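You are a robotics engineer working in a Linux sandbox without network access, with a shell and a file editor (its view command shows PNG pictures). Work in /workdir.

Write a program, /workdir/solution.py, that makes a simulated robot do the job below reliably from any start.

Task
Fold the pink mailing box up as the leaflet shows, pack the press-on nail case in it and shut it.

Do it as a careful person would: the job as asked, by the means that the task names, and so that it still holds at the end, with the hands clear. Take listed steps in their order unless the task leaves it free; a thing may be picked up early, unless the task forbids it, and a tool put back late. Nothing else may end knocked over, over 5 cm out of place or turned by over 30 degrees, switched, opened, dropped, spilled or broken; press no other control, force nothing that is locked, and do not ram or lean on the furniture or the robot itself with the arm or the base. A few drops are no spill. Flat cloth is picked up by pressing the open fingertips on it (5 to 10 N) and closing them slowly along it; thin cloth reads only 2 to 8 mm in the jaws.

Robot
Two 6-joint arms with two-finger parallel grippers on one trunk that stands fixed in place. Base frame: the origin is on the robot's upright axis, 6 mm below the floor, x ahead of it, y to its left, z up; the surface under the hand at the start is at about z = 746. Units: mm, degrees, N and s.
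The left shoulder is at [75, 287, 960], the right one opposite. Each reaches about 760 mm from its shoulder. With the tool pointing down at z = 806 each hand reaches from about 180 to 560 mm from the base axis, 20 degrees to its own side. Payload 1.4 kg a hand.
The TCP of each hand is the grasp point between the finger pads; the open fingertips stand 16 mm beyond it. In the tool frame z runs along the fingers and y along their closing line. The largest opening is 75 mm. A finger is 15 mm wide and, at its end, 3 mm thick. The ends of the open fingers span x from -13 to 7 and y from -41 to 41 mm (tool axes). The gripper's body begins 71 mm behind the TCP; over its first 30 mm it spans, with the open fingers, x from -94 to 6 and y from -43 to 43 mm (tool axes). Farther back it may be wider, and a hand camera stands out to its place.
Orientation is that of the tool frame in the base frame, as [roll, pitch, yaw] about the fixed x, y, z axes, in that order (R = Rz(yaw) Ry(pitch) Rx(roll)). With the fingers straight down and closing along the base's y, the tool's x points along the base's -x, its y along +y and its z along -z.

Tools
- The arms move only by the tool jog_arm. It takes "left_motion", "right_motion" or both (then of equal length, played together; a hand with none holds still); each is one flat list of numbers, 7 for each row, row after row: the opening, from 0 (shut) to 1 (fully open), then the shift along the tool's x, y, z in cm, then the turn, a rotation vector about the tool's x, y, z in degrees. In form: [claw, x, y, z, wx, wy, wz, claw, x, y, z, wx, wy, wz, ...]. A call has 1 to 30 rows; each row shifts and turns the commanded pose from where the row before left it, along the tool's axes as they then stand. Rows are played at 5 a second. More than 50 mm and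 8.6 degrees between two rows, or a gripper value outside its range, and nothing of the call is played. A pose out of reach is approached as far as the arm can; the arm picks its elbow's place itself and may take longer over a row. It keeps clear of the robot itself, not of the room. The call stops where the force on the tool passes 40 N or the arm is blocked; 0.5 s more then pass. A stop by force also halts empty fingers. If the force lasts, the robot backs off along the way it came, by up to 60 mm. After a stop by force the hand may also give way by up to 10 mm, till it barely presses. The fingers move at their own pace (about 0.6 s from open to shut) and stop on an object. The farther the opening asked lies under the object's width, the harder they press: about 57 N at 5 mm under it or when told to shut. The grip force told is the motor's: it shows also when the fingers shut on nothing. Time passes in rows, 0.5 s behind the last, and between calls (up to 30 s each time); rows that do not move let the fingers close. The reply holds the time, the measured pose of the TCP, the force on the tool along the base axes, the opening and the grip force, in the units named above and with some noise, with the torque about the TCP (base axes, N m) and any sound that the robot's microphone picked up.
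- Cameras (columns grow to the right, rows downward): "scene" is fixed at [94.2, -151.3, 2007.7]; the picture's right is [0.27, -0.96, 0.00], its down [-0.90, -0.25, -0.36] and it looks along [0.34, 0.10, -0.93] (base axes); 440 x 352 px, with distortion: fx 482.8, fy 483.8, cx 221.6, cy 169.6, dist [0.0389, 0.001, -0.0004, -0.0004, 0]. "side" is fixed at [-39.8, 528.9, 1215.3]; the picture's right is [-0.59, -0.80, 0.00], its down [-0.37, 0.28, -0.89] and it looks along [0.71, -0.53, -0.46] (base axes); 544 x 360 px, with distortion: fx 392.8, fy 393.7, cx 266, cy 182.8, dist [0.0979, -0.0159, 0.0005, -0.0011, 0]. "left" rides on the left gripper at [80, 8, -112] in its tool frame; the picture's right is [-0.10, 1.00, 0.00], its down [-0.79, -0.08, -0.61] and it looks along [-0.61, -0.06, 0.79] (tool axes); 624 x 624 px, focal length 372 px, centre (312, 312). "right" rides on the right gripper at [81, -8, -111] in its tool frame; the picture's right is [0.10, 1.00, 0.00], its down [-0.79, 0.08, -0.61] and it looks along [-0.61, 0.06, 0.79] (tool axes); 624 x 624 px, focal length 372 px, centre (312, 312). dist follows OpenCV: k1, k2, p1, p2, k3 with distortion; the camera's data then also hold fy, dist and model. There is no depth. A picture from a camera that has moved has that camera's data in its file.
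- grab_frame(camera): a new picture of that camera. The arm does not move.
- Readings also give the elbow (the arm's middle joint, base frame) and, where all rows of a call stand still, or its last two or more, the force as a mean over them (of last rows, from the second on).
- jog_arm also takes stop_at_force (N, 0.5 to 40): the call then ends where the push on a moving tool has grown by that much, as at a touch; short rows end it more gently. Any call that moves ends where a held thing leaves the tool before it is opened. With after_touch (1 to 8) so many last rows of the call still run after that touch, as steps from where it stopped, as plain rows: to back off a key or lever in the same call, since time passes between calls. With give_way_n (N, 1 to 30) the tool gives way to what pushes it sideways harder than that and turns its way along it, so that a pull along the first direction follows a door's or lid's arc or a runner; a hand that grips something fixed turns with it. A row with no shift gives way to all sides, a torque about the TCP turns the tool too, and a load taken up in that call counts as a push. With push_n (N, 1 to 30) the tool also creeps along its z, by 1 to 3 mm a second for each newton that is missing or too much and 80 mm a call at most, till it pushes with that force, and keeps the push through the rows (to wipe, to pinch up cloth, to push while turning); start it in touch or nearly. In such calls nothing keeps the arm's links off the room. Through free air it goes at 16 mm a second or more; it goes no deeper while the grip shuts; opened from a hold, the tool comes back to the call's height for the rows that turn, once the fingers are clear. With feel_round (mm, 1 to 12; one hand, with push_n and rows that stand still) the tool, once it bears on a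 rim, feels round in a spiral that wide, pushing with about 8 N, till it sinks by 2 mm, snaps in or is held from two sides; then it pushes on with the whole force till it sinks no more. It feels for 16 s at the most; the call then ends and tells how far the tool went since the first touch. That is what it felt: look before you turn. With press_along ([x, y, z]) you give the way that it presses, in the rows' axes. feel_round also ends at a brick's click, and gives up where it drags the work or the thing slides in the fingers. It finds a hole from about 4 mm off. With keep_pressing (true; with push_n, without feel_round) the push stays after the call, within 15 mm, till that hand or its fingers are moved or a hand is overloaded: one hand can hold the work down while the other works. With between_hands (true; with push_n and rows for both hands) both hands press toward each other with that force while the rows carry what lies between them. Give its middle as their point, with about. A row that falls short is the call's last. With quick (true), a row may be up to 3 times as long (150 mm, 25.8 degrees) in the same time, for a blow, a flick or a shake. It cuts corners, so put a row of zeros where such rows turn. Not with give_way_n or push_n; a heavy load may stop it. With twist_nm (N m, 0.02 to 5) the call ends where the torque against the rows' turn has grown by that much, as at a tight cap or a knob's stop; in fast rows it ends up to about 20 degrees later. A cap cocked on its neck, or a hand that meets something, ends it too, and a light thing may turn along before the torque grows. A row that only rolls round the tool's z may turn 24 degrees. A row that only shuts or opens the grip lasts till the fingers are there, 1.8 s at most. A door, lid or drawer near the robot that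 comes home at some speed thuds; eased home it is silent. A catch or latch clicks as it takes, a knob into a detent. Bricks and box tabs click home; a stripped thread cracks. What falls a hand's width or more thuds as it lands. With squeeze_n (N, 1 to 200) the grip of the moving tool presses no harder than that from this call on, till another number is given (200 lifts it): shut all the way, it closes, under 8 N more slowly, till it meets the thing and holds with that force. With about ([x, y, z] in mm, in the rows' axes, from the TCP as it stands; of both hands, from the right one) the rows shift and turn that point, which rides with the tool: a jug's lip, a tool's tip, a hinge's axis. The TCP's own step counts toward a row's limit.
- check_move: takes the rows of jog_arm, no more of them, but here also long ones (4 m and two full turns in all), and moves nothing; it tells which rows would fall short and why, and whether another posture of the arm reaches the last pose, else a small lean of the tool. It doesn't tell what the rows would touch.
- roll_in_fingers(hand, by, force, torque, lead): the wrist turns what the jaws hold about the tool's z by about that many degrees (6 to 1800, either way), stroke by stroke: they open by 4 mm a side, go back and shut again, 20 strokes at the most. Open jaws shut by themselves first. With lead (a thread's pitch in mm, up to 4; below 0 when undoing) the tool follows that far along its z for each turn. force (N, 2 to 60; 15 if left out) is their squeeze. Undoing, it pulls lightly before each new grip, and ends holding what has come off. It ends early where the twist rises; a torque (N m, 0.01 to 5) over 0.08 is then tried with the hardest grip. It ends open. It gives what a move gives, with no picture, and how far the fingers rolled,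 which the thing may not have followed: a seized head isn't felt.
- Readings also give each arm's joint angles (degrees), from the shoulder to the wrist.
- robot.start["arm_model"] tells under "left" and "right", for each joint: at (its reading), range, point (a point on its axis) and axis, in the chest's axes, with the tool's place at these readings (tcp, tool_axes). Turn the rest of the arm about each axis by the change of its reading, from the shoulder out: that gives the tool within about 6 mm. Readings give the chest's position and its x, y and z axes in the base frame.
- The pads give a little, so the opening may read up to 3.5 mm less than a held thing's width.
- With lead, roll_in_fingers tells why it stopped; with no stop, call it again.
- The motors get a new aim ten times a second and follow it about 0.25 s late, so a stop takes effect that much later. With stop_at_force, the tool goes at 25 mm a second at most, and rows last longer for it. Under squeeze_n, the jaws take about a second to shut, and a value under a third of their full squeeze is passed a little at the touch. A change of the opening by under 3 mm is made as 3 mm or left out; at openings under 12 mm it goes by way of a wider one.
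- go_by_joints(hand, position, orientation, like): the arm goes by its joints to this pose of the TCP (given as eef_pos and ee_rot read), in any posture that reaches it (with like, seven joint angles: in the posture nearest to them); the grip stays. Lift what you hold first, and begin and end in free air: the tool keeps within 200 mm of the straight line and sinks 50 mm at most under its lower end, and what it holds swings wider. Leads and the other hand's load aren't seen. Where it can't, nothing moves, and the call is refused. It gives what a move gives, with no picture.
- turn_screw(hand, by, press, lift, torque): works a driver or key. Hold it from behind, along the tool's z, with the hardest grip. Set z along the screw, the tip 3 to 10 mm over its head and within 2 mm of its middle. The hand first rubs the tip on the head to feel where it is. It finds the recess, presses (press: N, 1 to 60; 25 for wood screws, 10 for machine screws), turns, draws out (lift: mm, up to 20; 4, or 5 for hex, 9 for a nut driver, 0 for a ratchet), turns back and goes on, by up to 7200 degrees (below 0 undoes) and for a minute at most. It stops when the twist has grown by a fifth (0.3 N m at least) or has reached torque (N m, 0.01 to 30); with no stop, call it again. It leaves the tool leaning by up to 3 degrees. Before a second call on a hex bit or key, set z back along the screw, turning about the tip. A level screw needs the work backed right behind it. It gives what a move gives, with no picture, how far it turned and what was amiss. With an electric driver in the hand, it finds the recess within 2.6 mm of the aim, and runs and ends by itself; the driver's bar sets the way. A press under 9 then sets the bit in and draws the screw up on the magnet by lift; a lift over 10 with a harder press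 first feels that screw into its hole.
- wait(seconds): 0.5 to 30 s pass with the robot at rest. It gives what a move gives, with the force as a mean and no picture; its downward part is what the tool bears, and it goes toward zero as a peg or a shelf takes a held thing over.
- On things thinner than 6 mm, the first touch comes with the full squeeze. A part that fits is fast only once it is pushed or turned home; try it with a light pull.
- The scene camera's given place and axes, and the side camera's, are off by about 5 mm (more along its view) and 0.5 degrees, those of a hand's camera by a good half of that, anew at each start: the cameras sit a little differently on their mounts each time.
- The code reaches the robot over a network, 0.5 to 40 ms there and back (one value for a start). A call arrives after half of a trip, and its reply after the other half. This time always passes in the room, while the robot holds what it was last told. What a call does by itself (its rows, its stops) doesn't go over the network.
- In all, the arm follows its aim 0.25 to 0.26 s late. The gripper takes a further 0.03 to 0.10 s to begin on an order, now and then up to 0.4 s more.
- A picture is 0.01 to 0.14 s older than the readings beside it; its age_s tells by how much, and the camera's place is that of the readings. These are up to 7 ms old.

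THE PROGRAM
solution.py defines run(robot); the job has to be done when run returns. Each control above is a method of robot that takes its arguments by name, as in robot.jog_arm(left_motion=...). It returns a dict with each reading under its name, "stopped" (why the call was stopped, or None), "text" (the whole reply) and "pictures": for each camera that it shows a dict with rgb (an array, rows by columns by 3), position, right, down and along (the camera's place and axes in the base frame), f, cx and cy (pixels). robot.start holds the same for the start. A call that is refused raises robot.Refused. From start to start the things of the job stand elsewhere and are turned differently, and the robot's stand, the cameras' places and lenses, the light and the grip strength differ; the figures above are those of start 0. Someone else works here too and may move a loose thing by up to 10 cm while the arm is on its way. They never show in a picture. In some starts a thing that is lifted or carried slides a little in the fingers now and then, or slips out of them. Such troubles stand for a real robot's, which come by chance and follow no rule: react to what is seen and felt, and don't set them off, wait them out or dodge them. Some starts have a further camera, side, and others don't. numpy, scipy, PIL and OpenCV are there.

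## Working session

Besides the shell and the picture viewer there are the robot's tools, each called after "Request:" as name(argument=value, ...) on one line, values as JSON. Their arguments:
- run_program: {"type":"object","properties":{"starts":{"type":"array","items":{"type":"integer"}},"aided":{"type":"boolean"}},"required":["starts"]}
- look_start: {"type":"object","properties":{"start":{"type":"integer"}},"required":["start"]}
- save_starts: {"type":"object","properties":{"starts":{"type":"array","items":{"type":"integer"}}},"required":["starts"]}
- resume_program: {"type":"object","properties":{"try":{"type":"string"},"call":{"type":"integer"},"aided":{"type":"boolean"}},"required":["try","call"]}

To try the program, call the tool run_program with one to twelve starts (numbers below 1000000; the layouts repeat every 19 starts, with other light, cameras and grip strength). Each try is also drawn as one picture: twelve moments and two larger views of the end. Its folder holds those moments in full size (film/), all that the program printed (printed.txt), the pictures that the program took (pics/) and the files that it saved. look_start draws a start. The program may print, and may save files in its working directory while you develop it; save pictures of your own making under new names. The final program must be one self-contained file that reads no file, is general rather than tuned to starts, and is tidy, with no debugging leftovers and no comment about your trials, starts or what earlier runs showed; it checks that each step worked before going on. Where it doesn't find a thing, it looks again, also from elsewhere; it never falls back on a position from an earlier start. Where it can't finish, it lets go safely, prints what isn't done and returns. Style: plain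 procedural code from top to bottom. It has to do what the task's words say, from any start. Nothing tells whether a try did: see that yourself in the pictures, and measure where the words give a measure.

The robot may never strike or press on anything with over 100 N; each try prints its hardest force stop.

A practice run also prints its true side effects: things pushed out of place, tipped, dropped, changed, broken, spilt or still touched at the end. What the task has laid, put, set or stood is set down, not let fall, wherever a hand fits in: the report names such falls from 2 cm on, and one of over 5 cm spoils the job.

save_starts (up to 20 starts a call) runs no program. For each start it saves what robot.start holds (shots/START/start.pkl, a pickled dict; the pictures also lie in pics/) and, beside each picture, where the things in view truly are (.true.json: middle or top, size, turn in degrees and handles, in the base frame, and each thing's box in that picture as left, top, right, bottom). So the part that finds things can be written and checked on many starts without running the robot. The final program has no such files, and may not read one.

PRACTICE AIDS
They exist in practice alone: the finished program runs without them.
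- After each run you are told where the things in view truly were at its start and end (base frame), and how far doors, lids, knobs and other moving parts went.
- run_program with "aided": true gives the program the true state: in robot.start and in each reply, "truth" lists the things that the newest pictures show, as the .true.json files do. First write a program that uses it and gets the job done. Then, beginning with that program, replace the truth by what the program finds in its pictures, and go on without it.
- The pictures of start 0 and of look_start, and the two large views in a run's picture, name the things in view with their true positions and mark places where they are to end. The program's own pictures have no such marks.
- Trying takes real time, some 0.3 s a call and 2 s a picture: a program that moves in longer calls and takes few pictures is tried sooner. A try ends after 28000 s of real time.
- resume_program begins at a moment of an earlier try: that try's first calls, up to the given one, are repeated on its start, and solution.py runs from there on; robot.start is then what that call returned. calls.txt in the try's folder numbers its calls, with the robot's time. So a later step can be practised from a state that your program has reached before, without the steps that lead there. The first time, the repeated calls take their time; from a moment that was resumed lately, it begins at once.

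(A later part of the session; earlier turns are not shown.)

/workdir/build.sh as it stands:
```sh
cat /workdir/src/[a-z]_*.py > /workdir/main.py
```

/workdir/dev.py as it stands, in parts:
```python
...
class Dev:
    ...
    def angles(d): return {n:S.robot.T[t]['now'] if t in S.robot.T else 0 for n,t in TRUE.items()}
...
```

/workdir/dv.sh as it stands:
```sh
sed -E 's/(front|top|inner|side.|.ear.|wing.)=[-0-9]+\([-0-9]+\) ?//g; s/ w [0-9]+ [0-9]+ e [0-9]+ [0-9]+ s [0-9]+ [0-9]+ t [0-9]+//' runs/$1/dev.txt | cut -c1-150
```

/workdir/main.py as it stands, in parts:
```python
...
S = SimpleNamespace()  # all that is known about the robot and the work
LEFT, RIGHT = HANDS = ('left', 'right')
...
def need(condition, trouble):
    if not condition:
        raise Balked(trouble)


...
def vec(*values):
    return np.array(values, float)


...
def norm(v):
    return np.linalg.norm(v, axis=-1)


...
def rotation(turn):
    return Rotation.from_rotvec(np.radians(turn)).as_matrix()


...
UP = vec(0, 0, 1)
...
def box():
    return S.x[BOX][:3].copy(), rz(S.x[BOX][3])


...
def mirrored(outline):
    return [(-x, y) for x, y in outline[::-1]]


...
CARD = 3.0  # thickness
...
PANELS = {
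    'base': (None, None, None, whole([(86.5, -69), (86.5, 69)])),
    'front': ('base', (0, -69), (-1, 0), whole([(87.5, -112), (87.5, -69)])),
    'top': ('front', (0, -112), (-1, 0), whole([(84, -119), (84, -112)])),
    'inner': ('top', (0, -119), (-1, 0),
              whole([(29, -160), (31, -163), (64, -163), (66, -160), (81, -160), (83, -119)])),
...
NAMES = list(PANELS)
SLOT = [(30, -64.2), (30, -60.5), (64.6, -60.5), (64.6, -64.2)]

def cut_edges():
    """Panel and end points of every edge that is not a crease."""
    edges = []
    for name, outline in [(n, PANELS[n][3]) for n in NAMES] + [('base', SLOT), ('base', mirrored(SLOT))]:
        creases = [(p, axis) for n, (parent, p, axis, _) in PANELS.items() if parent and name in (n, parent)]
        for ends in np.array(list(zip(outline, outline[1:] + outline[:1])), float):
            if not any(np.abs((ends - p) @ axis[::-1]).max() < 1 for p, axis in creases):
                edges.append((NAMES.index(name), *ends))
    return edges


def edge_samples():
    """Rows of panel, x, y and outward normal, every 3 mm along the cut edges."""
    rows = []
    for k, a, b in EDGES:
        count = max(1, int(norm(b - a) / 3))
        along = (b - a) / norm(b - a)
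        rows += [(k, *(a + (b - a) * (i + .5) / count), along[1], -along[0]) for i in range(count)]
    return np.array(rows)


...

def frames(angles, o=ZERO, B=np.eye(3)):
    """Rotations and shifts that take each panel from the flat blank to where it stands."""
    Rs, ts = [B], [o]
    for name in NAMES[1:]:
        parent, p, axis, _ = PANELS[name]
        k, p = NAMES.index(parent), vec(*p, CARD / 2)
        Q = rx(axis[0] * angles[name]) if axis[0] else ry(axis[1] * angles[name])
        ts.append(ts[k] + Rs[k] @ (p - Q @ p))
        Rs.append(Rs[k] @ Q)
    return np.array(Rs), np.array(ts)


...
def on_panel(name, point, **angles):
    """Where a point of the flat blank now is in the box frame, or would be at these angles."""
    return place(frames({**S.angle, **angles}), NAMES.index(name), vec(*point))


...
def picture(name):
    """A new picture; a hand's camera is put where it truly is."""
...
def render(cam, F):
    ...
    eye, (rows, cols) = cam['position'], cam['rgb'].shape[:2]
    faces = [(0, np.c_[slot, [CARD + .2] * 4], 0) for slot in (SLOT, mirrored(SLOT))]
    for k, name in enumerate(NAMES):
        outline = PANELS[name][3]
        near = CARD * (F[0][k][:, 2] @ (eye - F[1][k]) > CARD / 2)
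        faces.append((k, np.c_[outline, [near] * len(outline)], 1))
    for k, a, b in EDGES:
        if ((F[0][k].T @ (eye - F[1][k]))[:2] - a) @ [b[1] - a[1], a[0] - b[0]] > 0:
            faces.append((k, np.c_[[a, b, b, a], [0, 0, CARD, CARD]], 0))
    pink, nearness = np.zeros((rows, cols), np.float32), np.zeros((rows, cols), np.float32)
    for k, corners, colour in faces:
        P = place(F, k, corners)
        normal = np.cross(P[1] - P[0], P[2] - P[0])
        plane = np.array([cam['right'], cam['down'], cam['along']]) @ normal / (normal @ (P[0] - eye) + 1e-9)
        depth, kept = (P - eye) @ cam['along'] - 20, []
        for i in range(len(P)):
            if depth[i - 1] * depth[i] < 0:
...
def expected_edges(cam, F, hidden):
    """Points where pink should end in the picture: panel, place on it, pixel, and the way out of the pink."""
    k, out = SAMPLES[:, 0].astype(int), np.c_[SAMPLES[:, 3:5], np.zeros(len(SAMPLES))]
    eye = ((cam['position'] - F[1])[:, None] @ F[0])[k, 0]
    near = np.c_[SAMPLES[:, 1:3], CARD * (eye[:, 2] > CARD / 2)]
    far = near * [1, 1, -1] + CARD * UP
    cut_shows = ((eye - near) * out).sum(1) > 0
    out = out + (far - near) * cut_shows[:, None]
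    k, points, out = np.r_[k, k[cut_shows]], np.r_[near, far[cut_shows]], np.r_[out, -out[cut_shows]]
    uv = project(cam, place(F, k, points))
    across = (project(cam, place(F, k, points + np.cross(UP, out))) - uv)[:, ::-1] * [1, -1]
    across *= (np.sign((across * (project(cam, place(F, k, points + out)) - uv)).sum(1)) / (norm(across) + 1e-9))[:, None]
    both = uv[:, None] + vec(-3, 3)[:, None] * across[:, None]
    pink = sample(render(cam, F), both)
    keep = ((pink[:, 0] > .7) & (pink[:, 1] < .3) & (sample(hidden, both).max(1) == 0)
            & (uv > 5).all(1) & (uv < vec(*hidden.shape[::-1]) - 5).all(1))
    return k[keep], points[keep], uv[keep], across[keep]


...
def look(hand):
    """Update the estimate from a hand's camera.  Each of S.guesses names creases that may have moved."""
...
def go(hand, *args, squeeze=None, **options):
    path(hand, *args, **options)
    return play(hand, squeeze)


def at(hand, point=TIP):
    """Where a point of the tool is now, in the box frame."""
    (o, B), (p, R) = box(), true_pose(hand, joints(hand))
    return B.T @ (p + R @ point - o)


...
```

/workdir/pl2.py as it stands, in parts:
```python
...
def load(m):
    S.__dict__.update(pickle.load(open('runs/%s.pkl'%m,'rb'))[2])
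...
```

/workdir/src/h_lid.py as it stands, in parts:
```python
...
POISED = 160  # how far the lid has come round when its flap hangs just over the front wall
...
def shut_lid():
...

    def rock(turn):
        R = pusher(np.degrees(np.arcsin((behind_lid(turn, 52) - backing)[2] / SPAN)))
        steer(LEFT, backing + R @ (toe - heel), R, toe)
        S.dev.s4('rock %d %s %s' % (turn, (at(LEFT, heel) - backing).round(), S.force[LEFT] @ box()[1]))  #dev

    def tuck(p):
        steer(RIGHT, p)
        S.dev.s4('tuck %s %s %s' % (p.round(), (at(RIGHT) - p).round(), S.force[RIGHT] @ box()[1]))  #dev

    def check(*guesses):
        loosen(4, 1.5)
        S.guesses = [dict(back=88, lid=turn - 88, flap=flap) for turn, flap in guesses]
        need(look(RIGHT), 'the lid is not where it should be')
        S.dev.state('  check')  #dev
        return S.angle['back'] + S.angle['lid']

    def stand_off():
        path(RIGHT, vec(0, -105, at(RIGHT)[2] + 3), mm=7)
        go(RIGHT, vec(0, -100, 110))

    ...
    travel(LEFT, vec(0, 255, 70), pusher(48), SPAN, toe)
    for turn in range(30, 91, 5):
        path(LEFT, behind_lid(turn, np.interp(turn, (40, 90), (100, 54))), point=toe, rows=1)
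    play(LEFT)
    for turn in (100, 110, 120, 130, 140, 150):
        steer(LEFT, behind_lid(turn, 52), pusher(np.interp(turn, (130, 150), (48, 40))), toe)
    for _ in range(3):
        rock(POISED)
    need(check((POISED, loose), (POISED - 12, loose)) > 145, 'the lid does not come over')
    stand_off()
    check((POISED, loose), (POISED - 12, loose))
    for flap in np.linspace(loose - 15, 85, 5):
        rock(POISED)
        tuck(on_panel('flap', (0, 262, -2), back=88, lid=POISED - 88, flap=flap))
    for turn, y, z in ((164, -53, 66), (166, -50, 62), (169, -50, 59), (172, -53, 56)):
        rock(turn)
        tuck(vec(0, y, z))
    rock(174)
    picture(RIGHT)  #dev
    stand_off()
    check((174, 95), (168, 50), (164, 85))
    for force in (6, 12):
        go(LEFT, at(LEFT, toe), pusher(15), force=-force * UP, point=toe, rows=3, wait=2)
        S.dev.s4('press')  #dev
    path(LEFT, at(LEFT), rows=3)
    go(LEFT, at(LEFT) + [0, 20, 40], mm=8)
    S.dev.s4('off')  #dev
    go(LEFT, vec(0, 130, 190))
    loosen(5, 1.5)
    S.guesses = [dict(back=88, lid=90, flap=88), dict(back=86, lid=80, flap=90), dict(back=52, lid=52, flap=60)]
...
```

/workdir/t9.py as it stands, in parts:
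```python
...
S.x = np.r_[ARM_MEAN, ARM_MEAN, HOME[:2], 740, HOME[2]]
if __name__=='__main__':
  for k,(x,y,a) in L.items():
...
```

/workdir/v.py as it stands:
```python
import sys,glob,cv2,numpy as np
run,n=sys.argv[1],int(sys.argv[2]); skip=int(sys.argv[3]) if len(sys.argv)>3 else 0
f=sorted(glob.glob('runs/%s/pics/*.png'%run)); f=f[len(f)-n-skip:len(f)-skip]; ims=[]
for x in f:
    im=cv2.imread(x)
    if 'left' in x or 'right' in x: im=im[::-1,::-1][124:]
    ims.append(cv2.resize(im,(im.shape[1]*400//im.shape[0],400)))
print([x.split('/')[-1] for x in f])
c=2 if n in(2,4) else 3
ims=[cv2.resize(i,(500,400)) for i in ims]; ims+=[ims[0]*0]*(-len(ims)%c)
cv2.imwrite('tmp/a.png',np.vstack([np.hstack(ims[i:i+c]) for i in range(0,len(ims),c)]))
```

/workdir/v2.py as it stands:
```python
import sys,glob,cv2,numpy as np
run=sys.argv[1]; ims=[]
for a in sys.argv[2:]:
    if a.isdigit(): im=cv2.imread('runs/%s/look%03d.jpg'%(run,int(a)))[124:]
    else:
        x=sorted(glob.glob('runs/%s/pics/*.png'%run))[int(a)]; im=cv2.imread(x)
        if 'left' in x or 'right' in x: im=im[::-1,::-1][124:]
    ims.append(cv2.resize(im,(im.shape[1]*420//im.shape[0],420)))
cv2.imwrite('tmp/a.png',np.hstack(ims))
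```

```bash
cd /workdir && python3 - <<'EOF'
s=open('src/h_lid.py').read()
a=s.index("    check((POISED, loose), (POISED - 12, loose))\n    for flap"); b=s.index("    for force in (6, 12):")
s=s[:a]+'''    for y in (-47, -44, -41):
        check((POISED, loose), (POISED - 12, loose))
        for flap in np.linspace(loose - 15, 100, 5):
            rock(POISED - 2)
            tuck(on_panel('flap', (0, 261, -2), back=88, lid=POISED - 91, flap=flap))
        for turn in (*[POISED - 2] * 3, 161, 164, 167, 170, 173):
            tuck(vec(0, y - (turn - POISED) / 3, np.clip(rock(turn) - 20, 54, 75)))
        rock(174)
        picture(RIGHT)  #dev
        stand_off()
        check((174, 90), (168, 90), (166, loose))
        if S.angle['flap'] > 80:
            break
        go(LEFT, at(LEFT), force=-UP, rows=2)
        rock(POISED)
    need(S.angle['flap'] > 80, 'the flap does not go in')
'''+s[b:]
s=s.replace('''S.force[LEFT] @ box()[1]))  #dev
''','''S.force[LEFT] @ box()[1]))  #dev
        return 44.5 + (at(LEFT, toe)[2] - 46.5) * 128 / 52
''',1).replace('''    def rock(turn):
''','''    def rock(turn):
        """Set the lid by the left hand, and tell how high its front edge is."""
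''')
open('src/h_lid.py','w').write(s)
EOF
sh build.sh
```

```text
(no output)
```

Request:
resume_program(try="075_start9", call=400, aided=true)

```text
start 9: the program ran to its end; ended at 904 s after 108 calls; force stops 0; side effects: none; picture: runs/080_start9/film.png
truly, at the start (base frame, mm): pink mailing box middle [426.0, -8.0, 732.0], turned 30.0 degrees; press-on nail case middle [610.0, -260.0, 741.0], turned 13.0 degrees; pink mailing box inside top [425.0, -6.0, 733.0], turned 30.0 degrees; pink mailing box lid middle [337.0, 145.0, 732.0], turned to 0.0 degrees (shut 90.0, open 0.0); pink mailing box back wall middle [380.0, 71.0, 732.0], turned to -0.0 degrees (shut 90.0, open 0.0); pink mailing box left lid wing middle [251.0, 98.0, 732.0], turned to 0.0 degrees (shut 90.0, open 0.0); pink mailing box left back ear middle [287.0, 16.0, 732.0], turned to 0.0 degrees (shut 90.0, open 0.0); pink mailing box lid flap middle [297.0, 215.0, 732.0], turned to 0.0 degrees (shut 90.0, open 0.0); pink mailing box left side middle [332.0, -62.0, 732.0], turned to 0.0 degrees (shut 90.0, open 0.0); pink mailing box right lid wing middle [421.0, 196.0, 732.0], turned to 0.0 degrees (shut 90.0, open 0.0); pink mailing box right back ear middle [474.0, 124.0, 732.0], turned to 0.0 degrees (shut 90.0, open 0.0); pink mailing box right side middle [519.0, 47.0, 732.0], turned to 0.0 degrees (shut 90.0, open 0.0); pink mailing box front wall middle [471.0, -86.0, 732.0], turned to -0.0 degrees (shut 90.0, open 0.0); pink mailing box left front ear middle [379.0, -142.0, 732.0], turned to -0.0 degrees (shut 90.0, open 0.0); pink mailing box wall top middle [484.0, -108.0, 732.0], turned to -0.0 degrees (shut 90.0, open 0.0); pink mailing box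 right front ear middle [566.0, -34.0, 732.0], turned to -0.0 degrees (shut 90.0, open 0.0)
truly, at the end (base frame, mm): pink mailing box middle [420.0, -12.0, 732.0], turned 13.0 degrees; press-on nail case middle [420.0, -9.0, 744.0], turned 12.0 degrees; pink mailing box inside top [419.0, -11.0, 733.0], turned 13.0 degrees; pink mailing box back wall middle [403.0, 56.0, 753.0], turned to 85.9 degrees (shut 90.0, open 0.0); pink mailing box lid middle [417.0, -3.0, 788.0], turned to 82.5 degrees (shut 90.0, open 0.0); pink mailing box left back ear middle [344.0, 37.0, 753.0], turned to 90.0 degrees (shut 90.0, open 0.0); pink mailing box right back ear middle [465.0, 67.0, 754.0], turned to 89.2 degrees (shut 90.0, open 0.0); pink mailing box lid flap middle [433.0, -67.0, 783.0], turned to 91.0 degrees (shut 90.0, open 0.0); pink mailing box wall top middle [435.0, -77.0, 775.0], turned to 81.1 degrees (shut 90.0, open 0.0); pink mailing box left lid wing middle [340.0, -28.0, 772.0], turned to 95.2 degrees (shut 90.0, open 0.0); pink mailing box front wall middle [436.0, -80.0, 753.0], turned to 89.4 degrees (shut 90.0, open 0.0); pink mailing box inner wall middle [434.0, -73.0, 755.0], turned to 97.9 degrees (shut 90.0, open 0.0); pink mailing box right lid wing middle [497.0, 10.0, 772.0], turned to 96.1 degrees (shut 90.0, open 0.0); pink mailing box left side middle [336.0, -32.0, 753.0], turned to 91.3 degrees (shut 90.0, open 0.0); pink mailing box right side middle [504.0, 8.0, 753.0], turned to 88.8 degrees (shut 90.0, open 0.0); pink mailing box right front ear middle [493.0, -62.0, 754.0], turned to 89.5 degrees (shut 90.0, open 0.0)
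truly, parts that move: pink mailing box lid turns from 90 (shut) to 0 (open) degrees: 0 at the start, 0 to 82.5 on the way, 82.5 at the end; pink mailing box back wall turns from 90 (shut) to 0 (open) degrees: -0 at the start, -0.7 to 90.8 on the way, 85.9 at the end; pink mailing box left lid wing turns from 90 (shut) to 0 (open) degrees: 0 at the start, 0 to 95.4 on the way, 95.2 at the end; pink mailing box left back ear turns from 90 (shut) to 0 (open) degrees: 0 at the start, 0 to 94.4 on the way, 90 at the end; pink mailing box lid flap turns from 90 (shut) to 0 (open) degrees: 0 at the start, 0 to 123.4 on the way, 91 at the end; pink mailing box left side turns from 90 (shut) to 0 (open) degrees: 0 at the start, 0 to 91.4 on the way, 91.3 at the end; pink mailing box right lid wing turns from 90 (shut) to 0 (open) degrees: 0 at the start, 0 to 97.1 on the way, 96.1 at the end; pink mailing box right back ear turns from 90 (shut) to 0 (open) degrees: 0 at the start, 0 to 94 on the way, 89.2 at the end
Trouble with shutting the lid: the lid is not where it should be
end | b 86 l 82 f 91 w 95 96 e 90 89 s 91 89 t 81 [420. -12. 730.  14.]
```

```bash
cd /workdir && sh dv.sh 080_start9 | tail -n +12; python3 v.py 080_start9 4
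```

```text
  look 440 r 0.87 74 [-0.6  0.9 -0.9 -0.1  0.1  0.3]
  check #440 [410.  -3. 730.  14.] est [4. 0. 1. 1.] back=91(86) lid=64(70) flap=49(45) 
  rock 158 [-2. -1. -1.] [-0.3 -1.  -3.3] | b 91 l 65 f 49 [410.  -3. 730.  14.]
  tuck [  0. -69.  94.] [-1.  1.  1.] [0.6 0.2 0.3] | b 91 l 65 f 49 [410.  -3. 730.  14.]
  rock 158 [-1. -1. -1.] [ 0.1 -0.8 -3. ] | b 91 l 65 f 49 [410.  -3. 730.  14.]
  tuck [  0. -68.  88.] [-1.  0.  1.] [0.7 0.  0.1] | b 91 l 66 f 52 [410.  -3. 730.  14.]
  rock 158 [ 0.  1. -2.] [ 0.2 -0.7 -2.7] | b 91 l 66 f 52 [410.  -3. 730.  14.]
  tuck [  0. -65.  82.] [-1. -2. -2.] [ 1.  -0.1 -0. ] | b 91 l 69 f 52 [410.  -1. 730.  14.]
  rock 158 [-0.  2. -4.] [ 0.2 -0.9 -2.2] | b 91 l 69 f 52 [410.  -1. 730.  14.]
  tuck [  0. -61.  78.] [ 3. -3.  2.] [1.3 0.2 0.3] | b 90 l 70 f 54 [410.   1. 730.  15.]
  rock 158 [-0.  2. -4.] [ 0.3 -1.3 -1.3] | b 90 l 70 f 54 [410.   1. 730.  15.]
  tuck [  0. -55.  75.] [ 3. -4.  1.] [ 0.7  0.7 -0.1] | b 88 l 72 f 66 [410.   1. 730.  15.]
  rock 158 [-0.  2. -3.] [ 0.3 -1.8 -0.4] | b 88 l 72 f 66 [410.   1. 730.  15.]
  tuck [  0. -46.  67.] [ 3. -7.  1.] [ 0.1  1.4 -0.3] | b 85 l 78 f 82 [410.   1. 730.  15.]
  rock 158 [-1.  3. -4.] [ 0.4 -2.3  0.4] | b 85 l 78 f 82 [410.   1. 730.  15.]
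  tuck [  0. -46.  64.] [-1. -6. -1.] [-0.5  2.8 -0.5] | b 85 l 79 f 90 [410.   2. 730.  15.]
  rock 158 [ 1.  4. -3.] [ 0.6 -2.8  1.4] | b 85 l 78 f 90 [411.   3. 730.  14.]
  tuck [  0. -46.  66.] [-7. -1. -3.] [-0.2  3.6 -0.4] | b 85 l 76 f 99 [411.   3. 730.  14.]
  rock 161 [ 3.  4. -2.] [ 0.4 -3.5  2.1] | b 85 l 78 f 99 [412.   3. 730.  13.]
  tuck [  0. -47.  64.] [-1. -0. -1.] [1.2 3.8 0.2] | b 85 l 78 f 99 [412.   3. 730.  13.]
  rock 164 [ 2.  2. -0.] [-0.2 -4.2  2.5] | b 85 l 78 f 101 [411.   2. 730.  13.]
  tuck [  0. -48.  64.] [ 1. -1. -1.] [1.3 4.  0.5] | b 85 l 78 f 100 [411.   2. 730.  13.]
  rock 167 [-0. -2.  4.] [-0.6 -4.7  2.4] | b 85 l 78 f 108 [411.  -1. 732.  13.]
  tuck [  0. -49.  68.] [ 3. -1.  2.] [1.1 4.5 0.8] | b 85 l 76 f 107 [411.  -4. 730.  13.]
  rock 170 [-0. -2.  6.] [-0.4 -4.3  1.4] | b 85 l 76 f 107 [411.  -4. 730.  13.]
  tuck [  0. -50.  69.] [ 3. -1.  2.] [0.4 4.7 0.4] | b 85 l 76 f 107 [411.  -4. 730.  13.]
  rock 173 [-0. -2.  8.] [-0.1 -4.  -0.1] | b 86 l 76 f 107 [411.  -4. 730.  13.]
  tuck [  0. -51.  66.] [ 2. -1.  1.] [-0.2  5.1 -0. ] | b 86 l 76 f 105 [411.  -4. 730.  13.]
  rock 174 [ 0. -1.  8.] [-0.  -3.6 -2.1] | b 85 l 78 f 106 [411.  -4. 730.  13.]
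  look 470 r 0.92 22 [ 2.4 -3.  -0.1 -0.  -0.  -0.5]
  check #470 [412.  -7. 730.  13.] est [4. 1. 1. 1.] back=90(89) lid=75(79) flap=62(51) 
  rock 160 [-2.  3. -0.] [-0.3  0.2 -1.8] | b 84 l 72 f 61 [414. -10. 730.  13.]
  look 473 r 0.69 44 [ 1.  -3.1 -0.3 -0.  -0.  -0. ]
  check #473 [414. -10. 730.  13.] est [3. 1. 1. 1.] back=84(86) lid=72(72) flap=61(45) 
  rock 158 [-2.  6. -1.] [ 0.2 -0.4 -1.8] | b 84 l 71 f 61 [414. -10. 730.  13.]
  tuck [  0. -69.  94.] [-2. -1. -3.] [-0.1  0.1 -0.2] | b 84 l 71 f 61 [414. -10. 730.  13.]
  rock 158 [0. 1. 2.] [ 0.6 -1.5 -1.4] | b 84 l 68 f 61 [417. -13. 730.  14.]
  tuck [  0. -68.  88.] [-1.  0. -0.] [0.3 0.2 0.3] | b 83 l 69 f 66 [417. -13. 730.  14.]
  rock 158 [0. 1. 1.] [ 0.5 -1.9 -1.8] | b 83 l 69 f 66 [417. -13. 730.  14.]
  tuck [  0. -65.  82.] [-0. -0.  2.] [0.5 0.2 0.4] | b 84 l 70 f 70 [417. -11. 730.  14.]
  rock 158 [-0.  1.  1.] [ 0.4 -2.1 -2.1] | b 84 l 70 f 70 [417. -11. 730.  14.]
  tuck [  0. -61.  78.] [ 0. -1.  1.] [0.5 0.3 0.1] | b 84 l 71 f 74 [417.  -8. 730.  14.]
  rock 158 [-0.  1.  1.] [ 0.4 -2.4 -2.4] | b 84 l 71 f 75 [417.  -8. 730.  14.]
  tuck [  0. -55.  75.] [ 0. -2.  1.] [0.5 0.6 0.1] | b 84 l 71 f 85 [417.  -8. 730.  14.]
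  rock 158 [-0.  1.  1.] [ 0.4 -2.6 -2.6] | b 84 l 71 f 85 [417.  -8. 730.  14.]
  tuck [  0. -43.  75.] [ 3. -6. -2.] [ 0.4  1.  -0.1] | b 84 l 71 f 103 [417.  -8. 730.  14.]
  rock 158 [-0.  1.  1.] [ 0.5 -2.8 -2.8] | b 84 l 71 f 104 [417.  -8. 730.  14.]
  tuck [  0. -43.  75.] [ 2. -4. -0.] [-0.1  2.2  0.2] | b 84 l 71 f 107 [417.  -8. 730.  14.]
  rock 158 [-0.  1.  1.] [ 0.5 -3.  -3.1] | b 84 l 71 f 107 [417.  -8. 730.  14.]
  tuck [  0. -43.  75.] [-1. -1. -1.] [-0.5  2.9  0.4] | b 84 l 71 f 111 [417.  -8. 730.  14.]
  rock 161 [-0.  1.  1.] [ 0.6 -3.3 -3.3] | b 84 l 72 f 115 [417.  -8. 730.  14.]
  tuck [  0. -44.  74.] [-2. -0.  0.] [-0.2  3.2  0.5] | b 84 l 73 f 114 [417.  -8. 730.  14.]
  rock 164 [0. 2. 2.] [ 0.7 -3.4 -3.6] | b 84 l 74 f 117 [417.  -8. 730.  14.]
  tuck [  0. -45.  69.] [-3. -0. -4.] [0.2 3.3 0.6] | b 85 l 76 f 114 [416.  -6. 730.  13.]
  rock 167 [-0.  2.  1.] [ 0.7 -3.9 -3.8] | b 86 l 76 f 114 [416.  -6. 730.  13.]
  tuck [  0. -46.  60.] [-1. -1.  0.] [0.5 3.8 1.4] | b 85 l 79 f 112 [416.  -5. 730.  13.]
  rock 170 [1. 1. 3.] [ 0.6 -4.2 -4. ] | b 87 l 78 f 117 [416.  -5. 730.  13.]
  tuck [  0. -47.  59.] [-1. -1. -1.] [0.7 4.  1.4] | b 86 l 79 f 114 [416.  -5. 730.  13.]
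  rock 173 [ 0. -0.  3.] [ 0.6 -4.5 -4.5] | b 90 l 76 f 120 [416.  -5. 730.  13.]
  tuck [  0. -48.  54.] [-0. -1.  0.] [0.8 4.2 1.6] | b 89 l 79 f 119 [416.  -5. 730.  13.]
  rock 174 [ 1. -2.  3.] [ 0.6 -4.6 -5. ] | b 91 l 77 f 123 [416.  -6. 730.  13.]
  look 503 r 0.78 21 [ 3.6  0.5  0.   0.  -0.  -0.7]
  check #503 [418.  -9. 730.  13.] est [2. 1. 1. 0.] back=90(92) lid=79(81) flap=96(49) 
  rock 160 [-5.  6. -5.] [-0.  -0.1 -1.1] | b 86 l 82 f 91 [420. -12. 730.  14.]
  look 506 r 0.70 19 [ 2.8 -1.6  0.  -0.  -0.  -0.2]
Trouble with shutting the lid: the lid is not where it should be
  trouble #506 [420. -12. 730.  14.] est [ 0.  4.  1. -0.] back=86(92) lid=82(81) flap=91(49) 
end | b 86 l 82 f 91 [420. -12. 730.  14.]
['560_right.png', '562_right.png', '565_right.png', '567_right.png']
```

```bash
cd /workdir && python3 v2.py 080_start9 440 470 506
```

```text
(no output)
```

View /workdir/tmp/a.png

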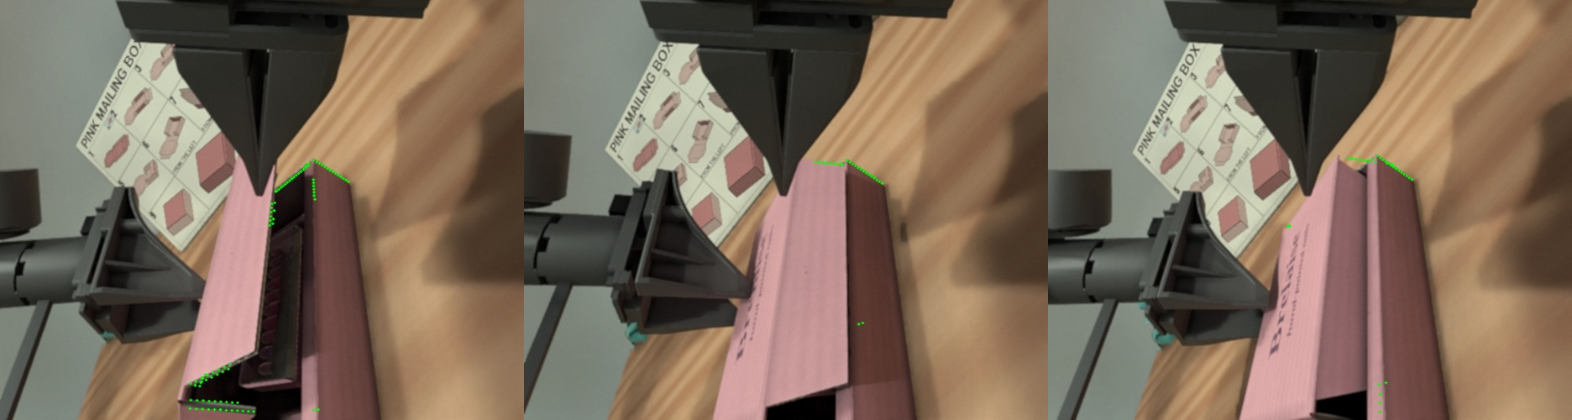

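```bash
cd /workdir && cp main.py main_old.py && python3 - <<'EOF'
s=open('src/b_see.py').read()
a=s.index("def cut_edges"); b=s.index("def frames")
s=s[:a]+'''def panel_edges():
    """Panel and end points of every edge, and whether it lies on a crease."""
    edges = []
    for name, outline in [(n, PANELS[n][3]) for n in NAMES] + [('base', SLOT), ('base', mirrored(SLOT))]:
        creases = [(p, axis) for n, (parent, p, axis, _) in PANELS.items() if parent and name in (n, parent)]
        for ends in np.array(list(zip(outline, outline[1:] + outline[:1])), float):
            creased = any(np.abs((ends - p) @ axis[::-1]).max() < 1 for p, axis in creases)
            edges.append((NAMES.index(name), *ends, creased))
    return edges


def edge_samples():
    """Rows of panel, x, y, outward normal and whether on a crease, every 3 mm along the edges."""
    rows = []
    for k, a, b, creased in EDGES:
        count = max(1, int(norm(b - a) / (6 if creased else 3)))
        along = (b - a) / norm(b - a)
        rows += [(k, *(a + (b - a) * (i + .5) / count), along[1], -along[0], creased) for i in range(count)]
    return np.array(rows)


EDGES = panel_edges()
SAMPLES = edge_samples()


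'''+s[b:]
s=s.replace("""    for k, a, b in EDGES:
        if ((F""","""    for k, a, b, creased in EDGES:
        if ((F""").replace("[0, 0, CARD, CARD]], 0))","[0, 0, CARD, CARD]], creased))")
s=s.replace("""    cut_shows = ((eye - near) * out).sum(1) > 0
    out = out + (far - near) * cut_shows[:, None]
    k, points, out = np.r_[k, k[cut_shows]], np.r_[near, far[cut_shows]], np.r_[out, -out[cut_shows]]
""","""    shows, creased = ((eye - near) * out).sum(1) > 0, SAMPLES[:, 5] > 0
    out, cut = out + (far - near) * shows[:, None], shows & ~creased
    near[shows & creased] = far[shows & creased]
    k, points, out = np.r_[k, k[cut]], np.r_[near, far[cut]], np.r_[out, -out[cut]]
""")
open('src/b_see.py','w').write(s)
EOF
sh build.sh; cat > rl.py <<'EOF'
"""replay saved looks offline: rl.py module run n..."""
import sys,glob,pickle,importlib,cv2,numpy as np
from types import SimpleNamespace
np.set_printoptions(precision=1,suppress=True,linewidth=200)
def relook(M,run,n,edit=None):
    d=pickle.load(open('runs/%s/look%03d.pkl'%(run,n),'rb')); S=M.S
    S.__dict__.update(d['S']); S.reply=d['reply']
    ref=cv2.imread('runs/%s/look%03d.jpg'%(run,n))[::-1,::-1][::8,::8].astype(int)
    key=(run,d['hand'])
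    if key not in relook.c: relook.c[key]={f:cv2.imread(f)[::8,::8].astype(int) for f in glob.glob('runs/%s/pics/*%s.png'%(run,d['hand']))}
    f=min(relook.c[key],key=lambda f:np.abs(relook.c[key][f]-ref).mean())
    cam={**d['cam'],'rgb':cv2.imread(f)[...,::-1]}; out=SimpleNamespace(true=d['true'],cam=cam)
    M.picture=lambda h:cam
    def looked(hand,cam,hidden,fit):
        out.fit=fit; im=cam['rgb'][...,::-1].copy()
        if fit:
            o,B=M.box()
            for u in M.expected_edges(cam,M.frames({**S.angle,**fit.angles},o+fit.x[:3],M.rotation(fit.x[3:6])@B),hidden)[2]: cv2.circle(im,tuple(((u-.5)*4).round().astype(int)),4,(0,255,0),-1,cv2.LINE_AA,2)
        out.im=im[::-1,::-1]
    S.dev=SimpleNamespace(looked=looked)
    if edit: edit(S)
    out.ok=M.look(d['hand']); return out
relook.c={}
if __name__=='__main__':
    run=sys.argv[2]; ims=[]
    ns=[int(a) for a in sys.argv[3:]] or [int(f[-7:-4]) for f in sorted(glob.glob('runs/%s/look*.pkl'%run))]
    for n in ns:
        s=str(n)
        for m in sys.argv[1].split(','):
            o=relook(importlib.import_module(m),run,n); f=o.fit
            s+=' | %.2f %3d %s %s'%(f.share,f.count,f.x[[0,1,2,5]],' '.join('%s%+.0f'%(k,v-o.true[k]) for k,v in f.angles.items() if abs(v-o.true[k])>3 and k not in('top','inner'))) if f else ' | none'
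        print(s); ims.append(cv2.resize(o.im,(500,500)))
    cv2.imwrite('tmp/a.png',np.hstack(ims[-3:]))
EOF
python3 rl.py main_old,main 066_start9 | tail -8;python3 rl.py main_old,main 080_start9
```

```text
246 | 0.87 116 [ 0.9  0.2 -0.1 -0.8]  | 0.91 174 [-0.1  0.2 -0.2 -1.3] 
259 | 0.95 106 [1.  2.8 0.3 0.2]  | 0.96 134 [1.3 2.8 0.2 0.4] 
262 | 0.80  88 [1.5 0.2 0.1 0.2]  | 0.91 144 [1.4 0.1 0.4 0.1] 
267 | 0.41  47 [-4.5 14.3 -0.   0.3]  | 0.95 109 [-8.7 23.4 -0.2  0.4] 
411 | 1.00 235 [ 0.4  0.2 -2.6  0. ]  | 0.95 331 [ 0.5  0.3 -3.   0.1] 
413 | 0.93 135 [-0.4  0.1 -0.7  0.1]  | 0.91 176 [-0.3  0.8 -0.8  0.1] 
423 | 1.00 186 [-4.6 -8.  -0.1 -0.3]  | 1.00 297 [-3.8 -8.2 -1.1 -0.2] 
425 | 0.96 278 [ 5.1  1.3  0.7 -0.1] sideL+3 | 0.98 352 [5.7 2.4 0.6 0. ] 
438 | 0.86 170 [ 4.5 -2.   0.  -0.9]  | 0.91 292 [ 4.3 -0.3 -0.5 -1. ] 
440 | 0.87  74 [-0.6  0.9 -0.9  0.3] back-5 lid+6 flap-4 | 0.95 157 [-0.7  1.3 -0.6  0. ] back-4 lid+5 flap+4
470 | 0.92  22 [ 2.4 -3.  -0.1 -0.5] lid+4 flap-11 bearR+5 bearL+5 | 0.96 110 [ 2.2 -2.9 -0.6 -0.9] flap-7 bearR+5 bearL+5
473 | 0.69  44 [ 1.  -3.1 -0.3 -0. ] flap-16 sideR+3 bearR+5 bearL+5 wingL+3 | 0.90 139 [ 0.8 -3.5  0.3 -0.2] flap-12 sideR+3 bearR+5 bearL+5 wingL+3
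503 | 0.78  21 [ 3.6  0.5  0.  -0.7] flap-47 sideR+3 bearR+4 bearL+5 wingL+4 | 0.99 127 [ 3.5  0.1 -0.4 -0.6] flap-5 bearR+4 bearL+5 wingL+4
506 | 0.70  19 [ 2.8 -1.6  0.  -0.2] back+7 lid-5 flap-41 sideR+3 bearR+5 bearL+5 wingL+4 | 0.90 113 [ 1.4 -3.5  0.5  0.4] flap-41 sideR+3 bearR+5 bearL+5 wingL+4
```

View /workdir/tmp/a.png

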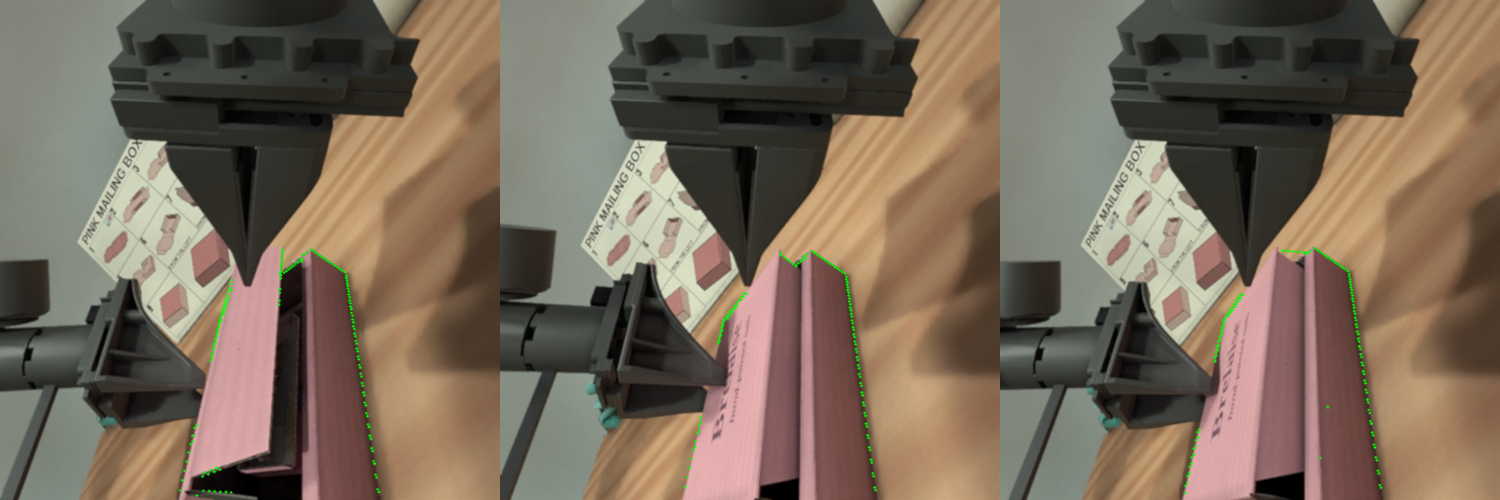

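```bash
cd /workdir && ls && wc -l src/*.py dev.py && cat solution.py && cat build.sh
```

```text
__pycache__
ak.py
bodyfit.py
build.sh
cal1.py
cal2.py
caps.pkl
col.py
colfit.py
colfit2.py
dev.py
dv.sh
ex.py
exp_ears.py
fing.py
fr.py
fr2.py
geo.py
kin.py
lg.py
lg2.py
lg3.py
lg4.py
lg5.py
lg6.py
lib.py
main.py
main_old.py
mont.py
oth.pkl
othfit.py
pics
pl2.py
plan.py
rect.py
rl.py
runs
scan.py
sh.py
shots
solution.py
src
start0
steps.py
t1.py
t10.py
t11.py
t2.py
t3.py
t4.py
t5.py
t6.py
t7.py
t8.py
t9.py
tmp
top.py
trk.py
v.py
v2.py
  220 src/a_base.py
  308 src/b_see.py
   99 src/c_find.py
  185 src/d_move.py
   77 src/e_shift.py
  319 src/f_fold.py
  119 src/g_case.py
  109 src/h_lid.py
   72 src/z_run.py
   95 dev.py
 1603 total
import sys; sys.path.insert(0,'/workdir')
from dev import *
@guard
def run(robot):
    begin(robot,'075_start9/s13'); todo(14,16); S.dev.troubles=0; S.dev.verbose=1; todo(16,99,0); go(LEFT,wait=25); s4('end'); picture('right')
cat /workdir/src/[a-z]_*.py > /workdir/main.py
```

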